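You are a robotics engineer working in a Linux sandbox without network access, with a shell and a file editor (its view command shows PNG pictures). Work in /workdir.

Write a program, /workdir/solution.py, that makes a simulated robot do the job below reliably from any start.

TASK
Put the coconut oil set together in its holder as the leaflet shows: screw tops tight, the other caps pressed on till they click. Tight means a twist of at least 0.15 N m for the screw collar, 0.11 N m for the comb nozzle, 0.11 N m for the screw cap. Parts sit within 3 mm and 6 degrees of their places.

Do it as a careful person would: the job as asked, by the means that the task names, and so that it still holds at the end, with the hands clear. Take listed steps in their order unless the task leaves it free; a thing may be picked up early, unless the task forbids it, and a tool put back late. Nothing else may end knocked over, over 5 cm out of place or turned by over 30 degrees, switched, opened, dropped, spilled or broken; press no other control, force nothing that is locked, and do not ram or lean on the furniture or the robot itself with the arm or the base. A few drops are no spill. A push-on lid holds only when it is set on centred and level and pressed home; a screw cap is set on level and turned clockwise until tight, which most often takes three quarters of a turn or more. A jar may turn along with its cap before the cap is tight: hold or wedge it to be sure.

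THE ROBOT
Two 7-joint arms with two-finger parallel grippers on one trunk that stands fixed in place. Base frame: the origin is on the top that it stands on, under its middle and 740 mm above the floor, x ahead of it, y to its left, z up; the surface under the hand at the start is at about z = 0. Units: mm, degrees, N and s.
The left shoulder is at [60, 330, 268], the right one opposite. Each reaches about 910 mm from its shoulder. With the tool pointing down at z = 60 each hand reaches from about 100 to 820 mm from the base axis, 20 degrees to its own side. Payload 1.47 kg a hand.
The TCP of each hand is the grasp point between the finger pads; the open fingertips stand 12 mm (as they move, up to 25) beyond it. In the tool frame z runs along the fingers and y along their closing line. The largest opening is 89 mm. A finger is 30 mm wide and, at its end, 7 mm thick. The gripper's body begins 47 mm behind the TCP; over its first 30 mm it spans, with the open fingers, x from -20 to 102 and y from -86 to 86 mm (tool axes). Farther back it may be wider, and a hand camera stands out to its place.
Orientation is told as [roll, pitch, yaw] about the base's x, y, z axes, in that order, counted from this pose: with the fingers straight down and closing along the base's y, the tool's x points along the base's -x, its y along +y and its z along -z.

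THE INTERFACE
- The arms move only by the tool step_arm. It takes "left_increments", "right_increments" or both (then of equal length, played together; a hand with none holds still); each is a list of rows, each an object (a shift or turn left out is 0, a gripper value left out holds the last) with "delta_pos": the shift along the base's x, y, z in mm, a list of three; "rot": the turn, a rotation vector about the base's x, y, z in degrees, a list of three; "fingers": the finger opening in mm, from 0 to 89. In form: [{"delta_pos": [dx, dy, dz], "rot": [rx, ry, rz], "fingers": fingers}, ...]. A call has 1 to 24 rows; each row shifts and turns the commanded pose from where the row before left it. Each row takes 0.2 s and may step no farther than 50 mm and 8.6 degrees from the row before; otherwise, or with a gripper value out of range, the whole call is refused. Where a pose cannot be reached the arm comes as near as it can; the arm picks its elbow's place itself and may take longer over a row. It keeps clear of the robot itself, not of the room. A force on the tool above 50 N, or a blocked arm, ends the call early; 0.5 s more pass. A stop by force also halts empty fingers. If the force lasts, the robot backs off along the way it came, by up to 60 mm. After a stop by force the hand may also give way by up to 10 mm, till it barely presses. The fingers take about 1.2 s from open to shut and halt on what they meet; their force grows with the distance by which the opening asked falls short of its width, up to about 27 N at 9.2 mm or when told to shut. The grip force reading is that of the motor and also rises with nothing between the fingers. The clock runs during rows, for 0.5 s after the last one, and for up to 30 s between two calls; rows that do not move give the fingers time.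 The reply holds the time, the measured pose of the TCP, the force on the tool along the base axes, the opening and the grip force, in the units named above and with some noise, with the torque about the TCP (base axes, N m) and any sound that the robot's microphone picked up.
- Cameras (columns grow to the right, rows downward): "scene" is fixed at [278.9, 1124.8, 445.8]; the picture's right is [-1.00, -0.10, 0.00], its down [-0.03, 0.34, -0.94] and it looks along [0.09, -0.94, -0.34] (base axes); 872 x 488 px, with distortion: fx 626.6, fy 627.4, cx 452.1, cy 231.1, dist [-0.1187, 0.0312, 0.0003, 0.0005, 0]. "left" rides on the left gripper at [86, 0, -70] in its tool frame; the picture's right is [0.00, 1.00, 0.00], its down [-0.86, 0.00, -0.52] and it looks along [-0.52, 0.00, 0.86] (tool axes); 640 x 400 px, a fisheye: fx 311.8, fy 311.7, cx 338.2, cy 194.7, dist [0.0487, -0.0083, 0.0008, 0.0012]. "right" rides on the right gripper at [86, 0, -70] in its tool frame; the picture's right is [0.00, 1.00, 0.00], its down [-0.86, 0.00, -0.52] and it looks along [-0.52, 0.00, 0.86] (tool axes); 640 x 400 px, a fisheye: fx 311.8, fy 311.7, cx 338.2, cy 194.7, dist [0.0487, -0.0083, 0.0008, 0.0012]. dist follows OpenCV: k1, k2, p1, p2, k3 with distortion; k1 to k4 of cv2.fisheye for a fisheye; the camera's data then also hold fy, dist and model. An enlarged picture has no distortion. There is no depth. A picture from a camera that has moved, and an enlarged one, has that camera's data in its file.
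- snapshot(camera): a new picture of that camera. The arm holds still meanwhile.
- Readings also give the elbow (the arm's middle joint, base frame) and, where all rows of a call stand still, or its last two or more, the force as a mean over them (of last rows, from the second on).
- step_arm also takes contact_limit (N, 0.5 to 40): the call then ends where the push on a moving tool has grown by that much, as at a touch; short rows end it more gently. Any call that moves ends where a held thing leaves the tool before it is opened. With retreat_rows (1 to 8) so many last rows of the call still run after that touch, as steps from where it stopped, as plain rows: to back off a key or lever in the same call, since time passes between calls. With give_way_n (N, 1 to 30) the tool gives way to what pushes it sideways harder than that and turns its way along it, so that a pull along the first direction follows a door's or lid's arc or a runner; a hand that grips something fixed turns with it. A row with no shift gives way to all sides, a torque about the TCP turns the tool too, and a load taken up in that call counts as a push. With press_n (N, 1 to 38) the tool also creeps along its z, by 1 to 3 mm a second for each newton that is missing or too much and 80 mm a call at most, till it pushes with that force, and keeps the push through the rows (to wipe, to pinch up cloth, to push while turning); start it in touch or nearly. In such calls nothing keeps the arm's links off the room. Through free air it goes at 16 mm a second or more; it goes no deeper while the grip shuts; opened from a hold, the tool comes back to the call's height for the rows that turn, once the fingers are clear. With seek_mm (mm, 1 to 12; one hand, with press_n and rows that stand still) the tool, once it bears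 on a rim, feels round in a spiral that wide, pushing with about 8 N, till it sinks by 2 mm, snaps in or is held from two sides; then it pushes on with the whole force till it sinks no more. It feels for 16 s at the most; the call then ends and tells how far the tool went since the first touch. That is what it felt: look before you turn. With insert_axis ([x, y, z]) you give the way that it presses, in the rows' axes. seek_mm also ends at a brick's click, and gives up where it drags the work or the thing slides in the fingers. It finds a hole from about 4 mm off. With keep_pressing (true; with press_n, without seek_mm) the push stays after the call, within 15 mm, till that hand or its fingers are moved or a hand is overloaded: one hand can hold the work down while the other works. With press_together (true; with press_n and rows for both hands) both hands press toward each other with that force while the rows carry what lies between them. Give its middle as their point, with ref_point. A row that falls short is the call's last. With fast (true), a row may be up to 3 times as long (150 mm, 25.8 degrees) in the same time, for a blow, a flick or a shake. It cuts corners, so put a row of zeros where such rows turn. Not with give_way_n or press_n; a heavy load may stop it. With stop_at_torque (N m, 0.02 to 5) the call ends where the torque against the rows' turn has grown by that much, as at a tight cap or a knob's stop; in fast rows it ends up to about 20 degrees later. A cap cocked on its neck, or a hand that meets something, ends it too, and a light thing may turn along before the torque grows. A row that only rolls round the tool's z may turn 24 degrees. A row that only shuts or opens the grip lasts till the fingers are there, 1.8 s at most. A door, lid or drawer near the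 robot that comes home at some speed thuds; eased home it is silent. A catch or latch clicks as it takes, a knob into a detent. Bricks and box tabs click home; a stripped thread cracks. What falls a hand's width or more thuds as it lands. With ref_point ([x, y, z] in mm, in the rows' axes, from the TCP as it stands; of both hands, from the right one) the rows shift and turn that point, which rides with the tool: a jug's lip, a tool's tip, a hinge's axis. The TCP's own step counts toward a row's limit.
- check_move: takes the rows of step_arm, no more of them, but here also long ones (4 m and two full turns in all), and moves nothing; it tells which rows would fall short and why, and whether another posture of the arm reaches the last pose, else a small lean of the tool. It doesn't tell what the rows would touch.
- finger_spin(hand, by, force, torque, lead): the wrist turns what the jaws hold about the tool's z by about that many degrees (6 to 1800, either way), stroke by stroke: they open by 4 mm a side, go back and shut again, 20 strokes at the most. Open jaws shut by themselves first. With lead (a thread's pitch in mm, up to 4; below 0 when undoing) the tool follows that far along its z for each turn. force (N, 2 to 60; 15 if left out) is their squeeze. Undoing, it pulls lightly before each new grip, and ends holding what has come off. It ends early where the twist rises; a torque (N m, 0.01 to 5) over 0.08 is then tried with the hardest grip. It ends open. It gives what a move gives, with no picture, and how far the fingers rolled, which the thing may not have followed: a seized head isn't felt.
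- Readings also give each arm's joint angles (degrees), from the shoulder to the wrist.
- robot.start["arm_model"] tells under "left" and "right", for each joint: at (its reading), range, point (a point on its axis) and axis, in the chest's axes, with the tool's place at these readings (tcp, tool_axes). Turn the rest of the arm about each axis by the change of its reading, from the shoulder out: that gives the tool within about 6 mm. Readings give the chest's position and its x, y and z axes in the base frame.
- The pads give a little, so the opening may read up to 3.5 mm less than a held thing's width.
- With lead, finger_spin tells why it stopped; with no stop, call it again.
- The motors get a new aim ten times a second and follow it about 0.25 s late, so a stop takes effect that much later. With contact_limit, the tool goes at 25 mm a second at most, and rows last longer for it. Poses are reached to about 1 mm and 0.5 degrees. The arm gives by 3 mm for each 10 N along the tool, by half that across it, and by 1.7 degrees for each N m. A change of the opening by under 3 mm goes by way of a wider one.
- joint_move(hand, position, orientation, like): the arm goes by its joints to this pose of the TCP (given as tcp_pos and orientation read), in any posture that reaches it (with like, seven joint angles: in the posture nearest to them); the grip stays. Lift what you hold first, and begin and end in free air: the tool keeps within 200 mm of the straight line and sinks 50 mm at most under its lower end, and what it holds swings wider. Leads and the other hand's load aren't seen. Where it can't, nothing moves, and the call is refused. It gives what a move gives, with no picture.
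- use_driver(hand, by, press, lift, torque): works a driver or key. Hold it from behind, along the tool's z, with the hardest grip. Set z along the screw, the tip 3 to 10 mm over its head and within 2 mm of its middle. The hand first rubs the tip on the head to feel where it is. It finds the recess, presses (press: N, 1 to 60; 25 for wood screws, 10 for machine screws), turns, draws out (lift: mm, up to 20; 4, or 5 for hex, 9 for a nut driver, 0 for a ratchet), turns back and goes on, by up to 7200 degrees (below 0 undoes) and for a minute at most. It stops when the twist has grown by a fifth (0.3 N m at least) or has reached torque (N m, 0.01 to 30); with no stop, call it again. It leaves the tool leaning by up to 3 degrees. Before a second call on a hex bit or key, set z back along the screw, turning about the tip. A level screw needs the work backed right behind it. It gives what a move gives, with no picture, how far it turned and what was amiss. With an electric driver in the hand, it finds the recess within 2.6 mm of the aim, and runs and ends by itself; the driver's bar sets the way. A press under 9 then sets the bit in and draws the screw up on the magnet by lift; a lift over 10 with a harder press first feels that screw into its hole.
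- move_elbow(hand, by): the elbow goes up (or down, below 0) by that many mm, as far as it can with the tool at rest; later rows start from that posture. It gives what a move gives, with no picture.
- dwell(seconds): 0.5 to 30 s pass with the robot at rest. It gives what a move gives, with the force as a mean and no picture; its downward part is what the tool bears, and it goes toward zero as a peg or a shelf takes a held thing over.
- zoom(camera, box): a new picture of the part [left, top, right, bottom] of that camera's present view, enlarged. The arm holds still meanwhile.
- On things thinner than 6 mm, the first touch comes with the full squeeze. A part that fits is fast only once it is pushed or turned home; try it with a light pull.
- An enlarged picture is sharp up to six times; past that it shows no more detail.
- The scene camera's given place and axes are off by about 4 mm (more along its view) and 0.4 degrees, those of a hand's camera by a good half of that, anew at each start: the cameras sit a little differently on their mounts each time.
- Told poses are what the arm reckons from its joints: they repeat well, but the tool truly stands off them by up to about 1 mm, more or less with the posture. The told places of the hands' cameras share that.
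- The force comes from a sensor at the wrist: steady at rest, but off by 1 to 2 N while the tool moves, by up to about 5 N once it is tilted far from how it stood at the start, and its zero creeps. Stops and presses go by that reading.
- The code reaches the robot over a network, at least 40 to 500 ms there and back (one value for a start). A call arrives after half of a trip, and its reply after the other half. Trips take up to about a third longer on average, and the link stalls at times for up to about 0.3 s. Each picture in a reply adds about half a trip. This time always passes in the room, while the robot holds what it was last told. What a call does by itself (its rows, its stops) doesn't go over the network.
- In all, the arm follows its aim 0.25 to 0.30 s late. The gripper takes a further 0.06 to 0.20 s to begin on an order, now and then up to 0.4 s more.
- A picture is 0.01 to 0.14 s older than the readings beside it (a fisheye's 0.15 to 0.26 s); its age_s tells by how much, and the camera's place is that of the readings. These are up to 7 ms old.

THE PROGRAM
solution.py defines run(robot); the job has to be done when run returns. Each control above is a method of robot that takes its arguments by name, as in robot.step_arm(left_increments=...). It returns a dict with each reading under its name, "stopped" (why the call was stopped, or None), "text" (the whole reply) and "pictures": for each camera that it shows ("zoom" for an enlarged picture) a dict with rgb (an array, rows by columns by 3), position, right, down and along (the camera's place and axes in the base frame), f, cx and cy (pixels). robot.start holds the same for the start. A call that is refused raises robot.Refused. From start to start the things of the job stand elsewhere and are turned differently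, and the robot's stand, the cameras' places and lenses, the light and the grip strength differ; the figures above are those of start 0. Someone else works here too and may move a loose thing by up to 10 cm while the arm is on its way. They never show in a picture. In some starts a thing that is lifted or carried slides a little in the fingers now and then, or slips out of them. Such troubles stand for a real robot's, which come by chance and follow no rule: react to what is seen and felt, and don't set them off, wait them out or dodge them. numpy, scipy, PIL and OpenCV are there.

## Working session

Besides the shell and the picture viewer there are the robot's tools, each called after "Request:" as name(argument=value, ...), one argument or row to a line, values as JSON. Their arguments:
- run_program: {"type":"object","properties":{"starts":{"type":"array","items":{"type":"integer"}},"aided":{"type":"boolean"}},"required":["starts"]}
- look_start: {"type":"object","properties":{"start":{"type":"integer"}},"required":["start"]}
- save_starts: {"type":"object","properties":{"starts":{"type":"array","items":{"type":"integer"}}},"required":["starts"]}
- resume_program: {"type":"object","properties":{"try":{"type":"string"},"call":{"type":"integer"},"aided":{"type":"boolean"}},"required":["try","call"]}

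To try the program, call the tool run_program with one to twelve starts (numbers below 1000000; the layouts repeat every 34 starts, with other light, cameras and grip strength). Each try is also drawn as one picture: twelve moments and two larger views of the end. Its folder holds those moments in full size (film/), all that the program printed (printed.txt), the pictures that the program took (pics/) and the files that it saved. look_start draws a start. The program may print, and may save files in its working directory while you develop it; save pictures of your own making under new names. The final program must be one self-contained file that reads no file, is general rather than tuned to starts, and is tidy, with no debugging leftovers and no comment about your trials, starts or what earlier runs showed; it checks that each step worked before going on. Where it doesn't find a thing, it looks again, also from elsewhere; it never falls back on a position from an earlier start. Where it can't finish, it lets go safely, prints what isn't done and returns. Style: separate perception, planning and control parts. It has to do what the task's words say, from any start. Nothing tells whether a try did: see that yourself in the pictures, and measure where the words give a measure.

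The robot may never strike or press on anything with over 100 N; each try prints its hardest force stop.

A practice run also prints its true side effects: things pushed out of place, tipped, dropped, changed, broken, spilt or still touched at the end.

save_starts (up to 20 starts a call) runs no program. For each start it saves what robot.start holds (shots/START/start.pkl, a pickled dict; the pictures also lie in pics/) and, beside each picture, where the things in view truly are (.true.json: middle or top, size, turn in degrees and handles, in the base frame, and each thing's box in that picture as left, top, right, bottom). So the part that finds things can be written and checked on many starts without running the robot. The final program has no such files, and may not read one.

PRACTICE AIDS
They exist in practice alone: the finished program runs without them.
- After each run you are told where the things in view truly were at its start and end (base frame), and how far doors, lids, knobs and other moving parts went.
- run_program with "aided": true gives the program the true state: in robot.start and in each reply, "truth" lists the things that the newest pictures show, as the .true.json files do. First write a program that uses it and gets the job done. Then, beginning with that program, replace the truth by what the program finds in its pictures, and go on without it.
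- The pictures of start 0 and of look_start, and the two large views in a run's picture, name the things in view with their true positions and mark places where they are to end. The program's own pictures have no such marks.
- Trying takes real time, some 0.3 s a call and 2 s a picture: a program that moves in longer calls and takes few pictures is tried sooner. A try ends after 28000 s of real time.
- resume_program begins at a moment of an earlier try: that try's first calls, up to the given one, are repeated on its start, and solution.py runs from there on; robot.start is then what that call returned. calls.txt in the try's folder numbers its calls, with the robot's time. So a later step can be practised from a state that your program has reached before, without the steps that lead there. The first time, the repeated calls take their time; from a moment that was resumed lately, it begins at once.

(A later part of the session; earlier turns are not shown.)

```bash
cd /workdir && cat src/50_planning.py src/20_robot.py && cat tools/dbg.py tools/inh.py tools/rims.py
```

```text
# ======================================================================================
# Planning
# ======================================================================================

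TRAVEL_GAP = 18.0
INWARD_LIMIT = 70.0
LINK_SHARES = ((0, 0.0), (0, 1.0), (1, 0.5), (2, 0.0), (2, 0.5), (3, 0.0), (3, 0.5), (4, 0.0), (4, 0.5), (5, 0.0),
               (5, 0.5), (6, 0.0), (6, 0.5), (7, 0.0), (7, 0.33), (7, 0.67), (8, 0.0), (8, 0.33), (8, 0.67),
               (9, 0.0), (9, 1.0), (10, 0.5))


class Body:
    """One arm with its fingers at some opening and perhaps a load, among obstacles."""

    def __init__(self, chain, solids, opening, load=None):
        self.chain, self.solids = chain, solids
        self.balls = hand_balls(float(round(opening)))
        self.own = len(self.balls)
        if load is not None:
            self.balls = np.vstack([self.balls, load])
        self.link, self.share = np.array(LINK_SHARES).T
        self.link = self.link.astype(int)

    def hand_gap(self, p, R):
        """The room round the hand alone, for many tool poses."""
        centres = np.einsum("nij,mj->nmi", R, self.balls[:, :3]) + p[:, None]
        radii = self.balls[:, 3]
        over_table = centres[..., 2] - radii + np.where(radii < 8, 22.0, -4.0)
        over_table[:, self.own:] = (centres[..., 2] - radii)[:, self.own:]
        return np.minimum(over_table.min(1), self._least(centres, radii, self.solids))

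    def _spheres(self, q):
        """The tool's positions and axes, the links as capsules, and spheres (centres, radii) that fill the links."""
        p, R, (starts, ends, radii) = self.chain.links(q)
        centres = starts[:, self.link] + self.share[:, None] * (ends - starts)[:, self.link]
        return p, R, (starts, ends, radii), (centres, radii[self.link])

    def gap_to(self, q, solids):
        """The least distance between the arm and these solids, for many postures."""
        p, R, _, (centres, sizes) = self._spheres(q)
        hand = np.einsum("nij,mj->nmi", R, self.balls[:, :3]) + p[:, None]
        return self._least(np.concatenate([centres, hand], 1), np.r_[sizes, self.balls[:, 3]], solids)

    def gap(self, q):
        """The least distance between the arm and anything else, for many postures."""
        p, R, (starts, ends, radii), (centres, sizes) = self._spheres(q)
        others = [s for s in self.solids if s.distance(self.chain.shoulder - 100 * UP) > 0]
        gap = np.minimum(self.hand_gap(p, R), (centres[..., 2] - sizes).min(1) - 20)
        gap = np.minimum(gap, self._least(centres[:, self.link < 4], sizes[self.link < 4], others))
        gap = np.minimum(gap, self._least(centres[:, self.link >= 4], sizes[self.link >= 4], self.solids))
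        big = self.balls[self.balls[:, 3] >= 7]
        far = np.concatenate([centres[:, self.link >= 8], np.einsum("nij,mj->nmi", R, big[:, :3]) + p[:, None]], 1)
        far_sizes = np.r_[sizes[self.link >= 8], big[:, 3]]
        for i in range(5):
            apart = segment_distance(far, starts[:, i, None], ends[:, i, None]) - far_sizes - radii[i] - SELF_GAP
            gap = np.minimum(gap, apart.min(1))
        return gap

    @staticmethod
    def _least(centres, radii, solids, enough=60.0):
        middle = centres.mean(1)
        reach = (np.linalg.norm(centres - middle[:, None], axis=2) + radii).max(1)
        gap = np.full(len(centres), enough)
        for solid in solids:
            near = solid.distance(middle) - reach < gap
            if near.any():
                gap[near] = np.minimum(gap[near], (solid.distance(centres[near]) - radii).min(1))
        return gap

    def follow(self, tracks, swings=(0,), start=None):
        """Tries every track of tool poses, with the elbow swung in several ways or from one posture.

        Returns (score, gap, track's index, postures), best first, of those that can be followed.
        """
        p = np.array([[pose.p for pose in track] for track in tracks])
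        R = np.array([[pose.R for pose in track] for track in tracks])
        room = self.hand_gap(p.reshape(-1, 3), R.reshape(-1, 3, 3)).reshape(len(tracks), -1).min(1)
        tries = [(i, swing) for i in np.flatnonzero(room > 0) for swing in swings]
        if not tries:
            return []
        index, swing = np.array(tries).T
        q = np.array([self.chain.seed(tracks[i][0], s) if start is None else start for i, s in tries])
        alive, gap, postures = np.arange(len(q)), np.full(len(q), np.inf), np.zeros((len(q), p.shape[1], 7))
        for k in range(p.shape[1]):
            postures[alive, k], reached = self.chain.solve(p[index[alive], k], R[index[alive], k], q[alive])
            alive = alive[reached & ((k == 0) | (np.abs(postures[alive, k] - q[alive]).max(1) < 50))]
            if not len(alive):
                return []
            q = postures[:, k]
            gap[alive] = np.minimum(gap[alive], self.gap(q[alive]))
            alive = alive[gap[alive] > 0]
            if not len(alive):
                return []
        slack = np.minimum(postures - self.chain.low, self.chain.high - postures).min(1)
        strain = np.maximum(0, [15, 10, 15, 8, 15, 15, 45] - slack).sum(1) + np.maximum(0, 45 - postures[:, :, 3].min(1))
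        strain += 0.5 * np.maximum(0, postures[:, :, 0].max(1) - INWARD_LIMIT)
        score = np.minimum(gap, 25) - 0.4 * strain - 0.1 * np.abs(swing) - 0.01 * np.abs(postures[:, 0, 6])
        return sorted(((score[i], gap[i], index[i], postures[i]) for i in alive), key=lambda option: -option[0])


class Router:
    """Finds a way between two postures by growing a tree from each; `up` (tool frame) is to stay upright."""

    def __init__(self, body, start, goal, up=None):
        self.body, self.chain, self.up = body, body.chain, up
        self.ends = np.array([start, goal], float)
        self.end_gaps = body.gap(self.ends) - 2
        self.need = TRAVEL_GAP

    @staticmethod
    def _apart(a, b):
        return np.linalg.norm((a - b) * [1, 1, 0.6, 0.7, 0.4, 0.3, 0.25], axis=-1)

    def _sweep(self, a, b):
        """Postures close enough together to stand for the joint motion from a to b."""
        p, R = self.chain.forward(np.linspace(a, b, 7))[:2]
        marks = np.stack([p, p - 250 * R[:, :, 2], p + 100 * R[:, :, 0]])
        length = max(np.linalg.norm(np.diff(marks, axis=1), axis=2).sum(1).max(), 3 * np.abs(b - a)[:3].max())
        return np.linspace(a, b, int(length / 14) + 3)

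    def _allowed(self, q):
        need = np.minimum((self.end_gaps + 0.1 * self._apart(q[:, None], self.ends)).min(1), self.need)
        upright = self.up is None or (self.chain.forward(q)[1] @ self.up)[:, 2] > 0.9
        return (self.body.gap(q) >= need) & upright

    def _advance(self, starts, goals):
        """How far the arm gets from each start towards its goal: the posture, and the share of the way."""
        sweeps = [self._sweep(a, b) for a, b in zip(starts, goals)]
        allowed = np.split(self._allowed(np.vstack(sweeps)), np.cumsum([len(sweep) for sweep in sweeps]))
        steps = [len(ok) - 1 if ok.all() else max(np.argmin(ok) - 2, 0) for ok in allowed[:-1]]
        return [(sweep[k], k / (len(sweep) - 1)) for sweep, k in zip(sweeps, steps)]

    def _detours(self, count=900):
        """Free postures round the straight way, at first near it and then ever farther off."""
        chance, wide = np.random.default_rng(0), np.linspace(0.1, 1.2, count)[:, None]
        shares = np.clip(chance.uniform(-0.2, 1.2, count), 0, 1)
        seeds = self.ends[0] + np.outer(shares, self.ends[1] - self.ends[0])
        seeds += wide * chance.uniform(-1, 1, (count, 7)) * [50, 40, 50, 50, 0, 0, 140]
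        p, R = self.chain.forward(seeds)[:2]
        p[:, 2] = np.maximum(p[:, 2], 170) + chance.uniform(0, 120, count)
        leans = np.interp(shares, [0, 1], [self.chain.pose(q).lean for q in self.ends])
        R = np.array([Pose.tool(UP, facing, lean).R for facing, lean in zip(heading(np.cross(R[:, :, 1], -UP)), leans)])
        q, reached = self.chain.solve(p, R, seeds, 12)
        return q[reached][self._allowed(q[reached])]

    def _grow(self, tree, goals):
        """Adds branches, each a path from the root, towards the goals; returns them with the shares of the way."""
        tips = np.array([branch[-1] for branch in tree])
        stems = [tree[np.argmin(self._apart(tips, goal))] for goal in goals]
        grown = [(stem + [q], share) for stem, (q, share) in zip(stems, self._advance([stem[-1] for stem in stems], goals))]
        tree += [branch for branch, share in grown if share > 0]
        return grown

    def _shortened(self, path):
        if len(path) < 2:
            return []
        shares = [share for _, share in self._advance([path[0]] * len(path[1:]), path[1:])]
        farthest = 1 + max((k for k, share in enumerate(shares) if share == 1), default=0)
        return [path[farthest]] + self._shortened(path[farthest:])

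    def route(self):
        """The postures to pass through, or None."""
        if self._advance(self.ends[:1], self.ends[1:])[0][1] == 1:
            return list(self.ends[1:])
        trees, detours = [[[end]] for end in self.ends], self._detours()
        for k, first in enumerate(range(0, len(detours), 8)):
            self.need = max(TRAVEL_GAP - 0.4 * k, 6.0)
            grown = [branch for branch, _ in self._grow(trees[k % 2], detours[first:first + 8])]
            joined = self._grow(trees[1 - k % 2], [branch[-1] for branch in grown])
            paths = [one + other[-2::-1] for one, (other, share) in zip(grown, joined) if share == 1]
            if paths:
                path = min(paths, key=lambda path: self._apart(np.array(path[1:]), np.array(path[:-1])).sum())
                return self._shortened(path[::-1] if k % 2 else path)
        return None


# ======================================================================================
# The robot's own shape and kinematics
# ======================================================================================

HANDS = ("left", "right")
FULL_OPENING = 89.0
PALM = -48.0
FINGER_HALF_WIDTH = 15.0
SELF_GAP = 12.0
STAND_GAP = 5.0
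JOINT_STIFFNESS = np.array([550, 1200, 1000, 800, 500, 800, 500]) * 1000.0
TOOL_SOFTNESS = np.array([0.15, 0.15, 0.3])


def fingertip(opening):
    """How far the fingertips stand beyond the TCP; they swing on 55 mm links."""
    return float(np.sqrt(55.0 ** 2 - (opening / 2 - 9.0) ** 2) - 30.0)


@functools.lru_cache(maxsize=None)
def hand_balls(opening):
    """Balls (x, y, z, radius) that fill the gripper, in the tool frame."""
    tip, half = fingertip(opening), opening / 2
    pivot = np.array([half + 14, tip - 46])
    knuckle = np.array([np.interp(opening, [0, 40, 60, 89], [44, 62, 69, 78]),
                        np.interp(opening, [0, 40, 60, 89], [-42, -50, -57, -69])])
    balls = []
    for side in (-1, 1):
        balls += [(x, side * (half + 3.5), tip - z, 3.5) for x in (-12, -6, 0, 6, 12) for z in (3.5, 9)]
        balls += [(x, side * (half + 7.5), tip - z, 7.5) for x in (-9, 0, 9) for z in (17, 27, 37, 46)]
        balls += [(0, side * y, z, 10) for y, z in np.linspace(pivot, knuckle, 4)[1:]]
        balls += [(0, side * (knuckle[0] + 45) / 2, (knuckle[1] - 85) / 2, 10)]
        balls += [(x, side * y, PALM - 10, 10) for x in (-14, 14) for y in (8, 25, 42)]
        balls += [(0, side * 26, -80, 28), (0, side * 20, -105, 34), (0, side * 13, -132, 38)]
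        balls += [(-43, side * 7, z, 18) for z in (-96, -112)] + [(0, side * 44, -172, 14)]
    balls += [(0, 0, z, 40) for z in (-160, -190, -220, -250)] + [(93, 0, -85, 19)]
    balls += [(x, 0, z, 8) for x, z in np.linspace((42, -125), (78, -100), 4)]
    return np.array(balls, float)


def stand_solids(shoulders):
    """The mast between the arms and the arms' fixed columns."""
    mast = Pose((0, 10, 0))
    solids = [Cylinder(mast, 52, 0, 52, STAND_GAP), Cylinder(mast, 40, 0, 80, STAND_GAP),
              Box(mast.shifted([-20, 0, 76]), (194, 66, 26), STAND_GAP),
              Cylinder(mast.shifted([-80, 0, 0]), 38, 76, 114, STAND_GAP),
              Capsule((-12, 10, 98), (-230, 10, 990), 20, SELF_GAP)]
    for x, y, _ in shoulders:
        foot = Pose((x, y, 0))
        solids += [Cylinder(foot, 49, 0, 230, STAND_GAP), Cylinder(foot, 64, 0, 12, STAND_GAP),
                   Box(foot.shifted([-75, 0, 5]), (64, 56, 38), STAND_GAP)]
    return solids


class Chain:
    """One arm's kinematics; joint angles come in batches, one posture a row."""

    def __init__(self, model, chest):
        self.at = np.array(model["at"], float)
        self.low, self.high = np.array(model["range"], float).T
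        self.points = chest @ model["point"]
        self.axes = unit(model["axis"]) @ chest.R.T
        self.tool = chest @ Pose(model["tcp"], Rotation.from_matrix(np.transpose(model["tool_axes"])).as_matrix())
        self.skews = np.array([np.cross(np.eye(3), axis) for axis in self.axes])
        self.shoulder = self.points[0]
        self.sense = float(np.sign(self.axes[0, 2]))

    def forward(self, q):
        """The tool's positions and axes, and a point on and the axis of every joint."""
        angles = np.radians(np.atleast_2d(q) - self.at)[..., None, None]
        R, t = np.tile(np.eye(3), (len(angles), 1, 1)), np.zeros((len(angles), 3))
        points, axes = [], []
        for i, skew in enumerate(self.skews):
            points.append(R @ self.points[i] + t)
            axes.append(R @ self.axes[i])
            R = R @ (np.eye(3) + np.sin(angles[:, i]) * skew + (1 - np.cos(angles[:, i])) * (skew @ skew))
            t = points[-1] - R @ self.points[i]
        return R @ self.tool.p + t, R @ self.tool.R, np.stack(points, 1), np.stack(axes, 1)

    def pose(self, q):
        p, R = self.forward(q)[:2]
        return Pose(p[0], R[0])

    def solve(self, p, R, seeds, rounds=25):
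        """The postures nearest to the seeds that bring the tool to p and R, and which do."""
        q = np.array(np.atleast_2d(seeds), float)
        for done in range(rounds + 1):
            at, axes_now, points, axes = self.forward(q)
            miss = np.c_[(p - at) / 300, Rotation.from_matrix(R @ axes_now.transpose(0, 2, 1)).as_rotvec()]
            reached = np.linalg.norm(miss, axis=1) < 1e-3
            if done == rounds or reached.all():
                return q, reached
            J = np.concatenate([np.cross(axes, at[:, None] - points) / 300, axes], 2)
            step = np.degrees(J @ np.linalg.solve(J.transpose(0, 2, 1) @ J + 2e-4 * np.eye(6), miss[..., None]))[..., 0]
            q = np.clip(q + step * np.minimum(1, 20 / (np.abs(step).max(1, keepdims=True) + 1e-9)),
                        self.low + 4, self.high - 4)

    def give(self, q, force):
        """How far a force on the tool shifts (mm) and turns (degrees) it."""
        at, R, points, axes = (v[0] for v in self.forward(q))
        levers = np.cross(axes, at - points)
        bends = levers @ force / JOINT_STIFFNESS
        return bends @ levers + R @ (force @ R * TOOL_SOFTNESS), np.degrees(bends @ axes)

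    def seed(self, pose, swing=0.0):
        """A first guess with the elbow up, or swung to one side."""
        wrist = pose.p - 247 * pose.R[:, 2] - self.shoulder
        azimuth = heading(wrist)
        outward, rise = np.hypot(*wrist[:2]) - 76, wrist[2]
        span = np.clip(np.hypot(outward, rise), 150, 640)
        lean = 90 - np.degrees(np.arctan2(rise, outward) + np.arccos((298 ** 2 + span ** 2 - 351 ** 2) / (596 * span)))
        bend = 180 - np.degrees(np.arccos((298 ** 2 + 351 ** 2 - span ** 2) / (596 * 351)))
        q = np.array([0, lean - 10, 0, min(bend + 23, 176), 0, 167 - lean - bend, 0], float)
        facing = heading(np.cross(pose.R[:, 1], -UP))
        q[[0, 2, 6]] = self.sense * np.array([wrap(azimuth + swing), -swing, -wrap(facing - azimuth)])
        return np.clip(q, self.low + 4, self.high - 4)

    def links(self, q):
        """The tool's positions and axes, and the links as capsules (ends, ends, radii), shoulder first."""
        p, R, points, axes = self.forward(q)
        shoulder, elbow, wrist = points[:, 0], points[:, 3], points[:, 4]
        side, hinge, nod = self.sense * axes[:, 1], self.sense * axes[:, 3], axes[:, 5]
        upper, fore = unit(points[:, 2] - shoulder), axes[:, 4]
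        fore = fore * np.sign(((wrist - elbow) * fore).sum(1, keepdims=True))
        corners = [shoulder - 16 * side, shoulder + 65 * side, shoulder + 65 * side + 110 * upper,
                   shoulder + 110 * upper, shoulder + 200 * upper - 15 * hinge, elbow + 8 * hinge,
                   elbow - 80 * hinge, wrist - 270 * fore - 10 * hinge, wrist - 130 * fore, wrist - 28 * nod,
                   wrist + 28 * nod, p - 247 * R[:, :, 2]]
        radii = np.array([52, 52, 50, 48, 48, 48, 50, 44, 44, 43, 41], float)
        corners = np.stack(corners, 1)
        return p, R, (corners[:, :-1], corners[:, 1:], radii)

    def link_solids(self, q):
        starts, ends, radii = self.links(q)[2]
        return [Capsule(a, b, r, SELF_GAP) for a, b, r in zip(starts[0], ends[0], radii)]

    def solids(self, q, opening):
        """The whole arm in one posture, as an obstacle."""
        tool = self.pose(q)
        wide = max(52.0, opening / 2 + 45)
        hand = [((0, 0, -247), (0, 0, -80), 54), ((40, 0, -125), (93, 0, -85), 20), ((0, 0, -80), (0, 0, 10), 25),
                ((0, 25 - wide, -55), (0, wide - 25, -55), 28)]
        hand += [((0, y, -40), (0, y, 10), 18) for y in (-opening / 2 - 7, opening / 2 + 7)]
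        return self.link_solids(q) + [Capsule(tool @ a, tool @ b, r, SELF_GAP) for a, b, r in hand]
# ---------------------------------------------------------------- development harness
import pickle as _pk, time as _time, sys as _sys, traceback as _tb, resource as _res
np.set_printoptions(precision=1,suppress=True,linewidth=220)
_log=open('log.txt','w',buffering=1); _print=print
def log(*a): _print(*a,file=_log)
def print(*a): _print(*a); log('PRINT',*a)
_NAMES={'marble bottle holder':'holder','brown square bottle':'brown','white square bottle':'white','blue square bottle':'blue','pump':'pump','screw collar':'collar','pump button':'button','pump hood':'hood','comb nozzle':'nozzle','tip cap':'tip','roller ball insert':'roller','screw cap':'cap','leaflet':'leaflet'}
class _D: n=0; pics=0; truth={}; world=None; crew=None; data=open('data.pkl','wb'); t0=_time.time()
def _stack(skip=2):
    f=_sys._getframe(skip); out=[]
    while f and f.f_code.co_name!='run' and len(out)<9:
        if not f.f_code.co_name.startswith(('<','_w')) and f.f_code.co_name not in('call','play'): out.append(f.f_code.co_name)
        f=f.f_back
    return '<'.join(out[:3])
def _truth(tr):
    if isinstance(tr,dict): tr=tr.get('things',tr)
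    for t in tr:
        if t['name'] in _NAMES:
            n=_NAMES[t['name']]; o=_D.truth.get(n)
            if o and np.linalg.norm(np.subtract(o['centre'],t['centre']))>4 and not(_D.crew and _D.crew.load and _D.crew.load.name==n): log('   TRUTH moved',n,np.array(o['centre']),'->',np.array(t['centre']),t['foot_top_z'],t['yaw'])
            _D.truth[n]=t
def _tp(n):
    t=_D.truth.get(n)
    if not t: return None
    P=Pose.upright([*t['centre'][:2],t['foot_top_z'][0]],t['yaw'])
    return P@Pose([-3.5,0,0]) if n=='nozzle' else P
_call=Link.call
def _wcall(self,name,**k):
    if _D.n==0 and 'truth' in self.robot.start: _truth(self.robot.start['truth'])
    try: r=_call(self,name,**k)
    except Trouble as t: log('REFUSED',name,t,k if name!='step_arm' else ''); raise
    _D.n+=1
    h=k.get('hand') or k.get('camera') or ('left' if 'left_increments' in k else 'right' if 'right_increments' in k else '')
    s=f"{_D.n} {r.get('time',0):.0f}s {name[:5]} {h[:1]} {_stack()}"
    if name in('step_arm','joint_move'):
        s+=f" p{np.array(r[h+'_tcp_pos'])} o{np.array(r[h+'_orientation'])} F{np.array(r.get(h+'_mean force',r[h+'_ft_force']))} Mz {r[h+'_wrist_torque'][2]:.2f} w {r[h+'_opening']}"
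        if name=='joint_move': s+=f" dq {np.abs(np.array(r[h+'_joint angles'])-k['like']).max():.0f}"
        c=_D.crew
        if c and c.load and c.load.hand==h and PARTS[c.load.name].onto in c.world.places:
            m=(c.arms[h].pose@c.load.grip).p-c.world.seat(c.load.name).p
            if np.abs(m).max()<40: s+=f' miss{m}'
    if r.get('heard'): s+=f" HEARD {r['heard']}"
    if r.get('stopped'): s+=' STOP '+r['stopped'][:150]
    if 'truth' in r: _truth(r['truth'])
    for c,d in r.get('pictures',{}).items():
        _D.pics+=1; s+=f' pic{_D.pics}'
        d={k2:v for k2,v in d.items() if k2!='rgb'}; d.update(n=_D.n,tag=_stack(),cam=h,png=cv2.imencode('.png',r['pictures'][c]['rgb'][...,:3],[cv2.IMWRITE_PNG_COMPRESSION,1])[1],state={k2:v for k2,v in self.state.items() if k2 not in('pictures','text','truth','arm_model')},T=dict(_D.truth))
        c=_D.crew
        if c: d.update(P={n:(v.p,v.R) for n,v in c.world.places.items()},mounts={h2:(e.mount.p,e.mount.R) for h2,e in c.eyes.items()},tints={h2:e.tint for h2,e in c.eyes.items()},load=c.load and (c.load.hand,c.load.name,c.load.grip.p,c.load.grip.R))
        _pk.dump(d,_D.data); _D.data.flush()
    log(s); return r
Link.call=_wcall
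_cinit=Crew.__init__
def _wcinit(self,robot): _cinit(self,robot); _D.crew=self
Crew.__init__=_wcinit
def _name(shape): return next((n for n,v in SHAPES.items() if v is shape),'fingers')
def _err(n,pose,axes):
    t=_tp(n)
    if not t: return ''
    return f' true{(pose.p-t.p)@axes}'+(f' {wrap(pose.yaw-t.yaw,YAW_PERIODS.get(n,360)):.1f}' if n in YAW_PERIODS or n in('nozzle','leaflet') else '')
_find=Fitter.find
def _wfind(self,pose,*a,**k):
    f=_find(self,pose,*a,**k); n=_name(self.shape); st=_stack()
    if 'identify' not in st: log(f'   fit {n} {st} sup {f.support:.2f}/{f.count} d{(f.pose.p-pose.p)@self.axes} r{turn_vector(f.pose.R@pose.R.T)@self.axes}'+_err(n,f.pose,self.axes))
    return f
Fitter.find=_wfind
_bears=CloseUp.bears_out
def _wbears(self,n,fit,covers):
    r=_bears(self,n,fit,covers); log(f'   bears {n} {_stack()} {r} sup {fit.support:.2f}/{fit.count} col {self.colour_share(n,fit.pose,covers):.2f} tilt {fit.pose.tilt:.0f} at{fit.pose.p}'+_err(n,fit.pose,np.eye(3))); return r
CloseUp.bears_out=_wbears
_cand=Survey.candidates
def _wcand(self,n,*a,**k):
    r=_cand(self,n,*a,**k); t=_tp(n if n!='block' else 'pump')
    log(f'   cand {n}',*[f'{s:.2f}'+(f'({np.linalg.norm((P.p-t.p)[:2]):.0f})' if t else str(P.p[:2].round())) for s,P in r]); return r
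Survey.candidates=_wcand
def _wrap_run(run):
    def wrapped(robot):
        try: run(robot)
        except Exception: log(_tb.format_exc()); _print(_tb.format_exc()[-600:])
        log('END calls',_D.n,'pics',_D.pics,'cpu',round(_time.process_time()),'real',round(_time.time()-_D.t0),'MB',_res.getrusage(0).ru_maxrss//1024)
    return wrapped
if 'run' in globals(): run=_wrap_run(run)
from rv import *
def aims(runs):
    for run in runs:
        for k,d in enumerate(pics(run)):
            if d and '_take_aim' in d['tag'] and d['load']:
                if run[:3]<'027':
                    h=d['cam']; p,R=d['mounts'][h]; d['mounts'][h]=(p+[0,0,.7],R)
                yield run,k,d
def runs(*pre): return [os.path.basename(os.path.dirname(f)) for a in pre for f in sorted(glob.glob(f'/workdir/runs/{a}*/data.pkl'))]
if __name__=='__main__':
  out=[]
  for run,k,d in aims(runs(*sys.argv[1:])):
    v=closeup(d); P=places(d); n=d['load'][1]; T=tp(d,n); ax=v.axes
    a=v.in_hand(n,P[n]); b=v.fitter(n,[]).find(P[n],(4,0,4,0,0,0),.6,(4,1,4,0,0,n in POCKETS)); c=v.slid(n,P[n])
    f=lambda r:f"{r.support:.2f} d{((r.pose.p-P[n].p)@ax).round(1)} e{((r.pose.p-T.p)@ax).round(1)}"
    out.append(f"{n:6} {run[1:3]}/{run[9:]:2} {k:2} {f(a)} | {f(b)} | {c.support:.2f} t{c.pose.tilt:.1f}")
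  print(*sorted(out),sep='\n')
import re,sys,glob
for f in sorted(g for a in sys.argv[1:] for g in glob.glob(f'/workdir/runs/{a}*/log.txt')):
    cur=None
    for l in open(f):
        m=re.match(r' +fit (\w+) (\w+)<(\w+)\S* sup ([\d.]+)/\d+ d\[(.*?)\] r\[(.*?)\] true\[(.*?)\]',l)
        sq=lambda s:','.join(s.split())
        if m and m[3]=='_take_aim':
            if m[2]=='in_hand':
                if cur: print(cur)
                cur=f"{f.split('/')[-2]} {m[1]} {m[4]} e[{sq(m[7])}]"
            elif cur: cur+=f" | {m[1]} {m[4]} d[{sq(m[5])}] e[{sq(m[7])}]"
        m=re.search(r'_insert.* miss\[(.*?)\]',l)
        if m and cur and ' line<' not in l: cur+=f" m[{sq(m[1])}]"
        if 'PRINT' in l and cur: print(cur,'!!'); cur=None
    if cur: print(cur)
```

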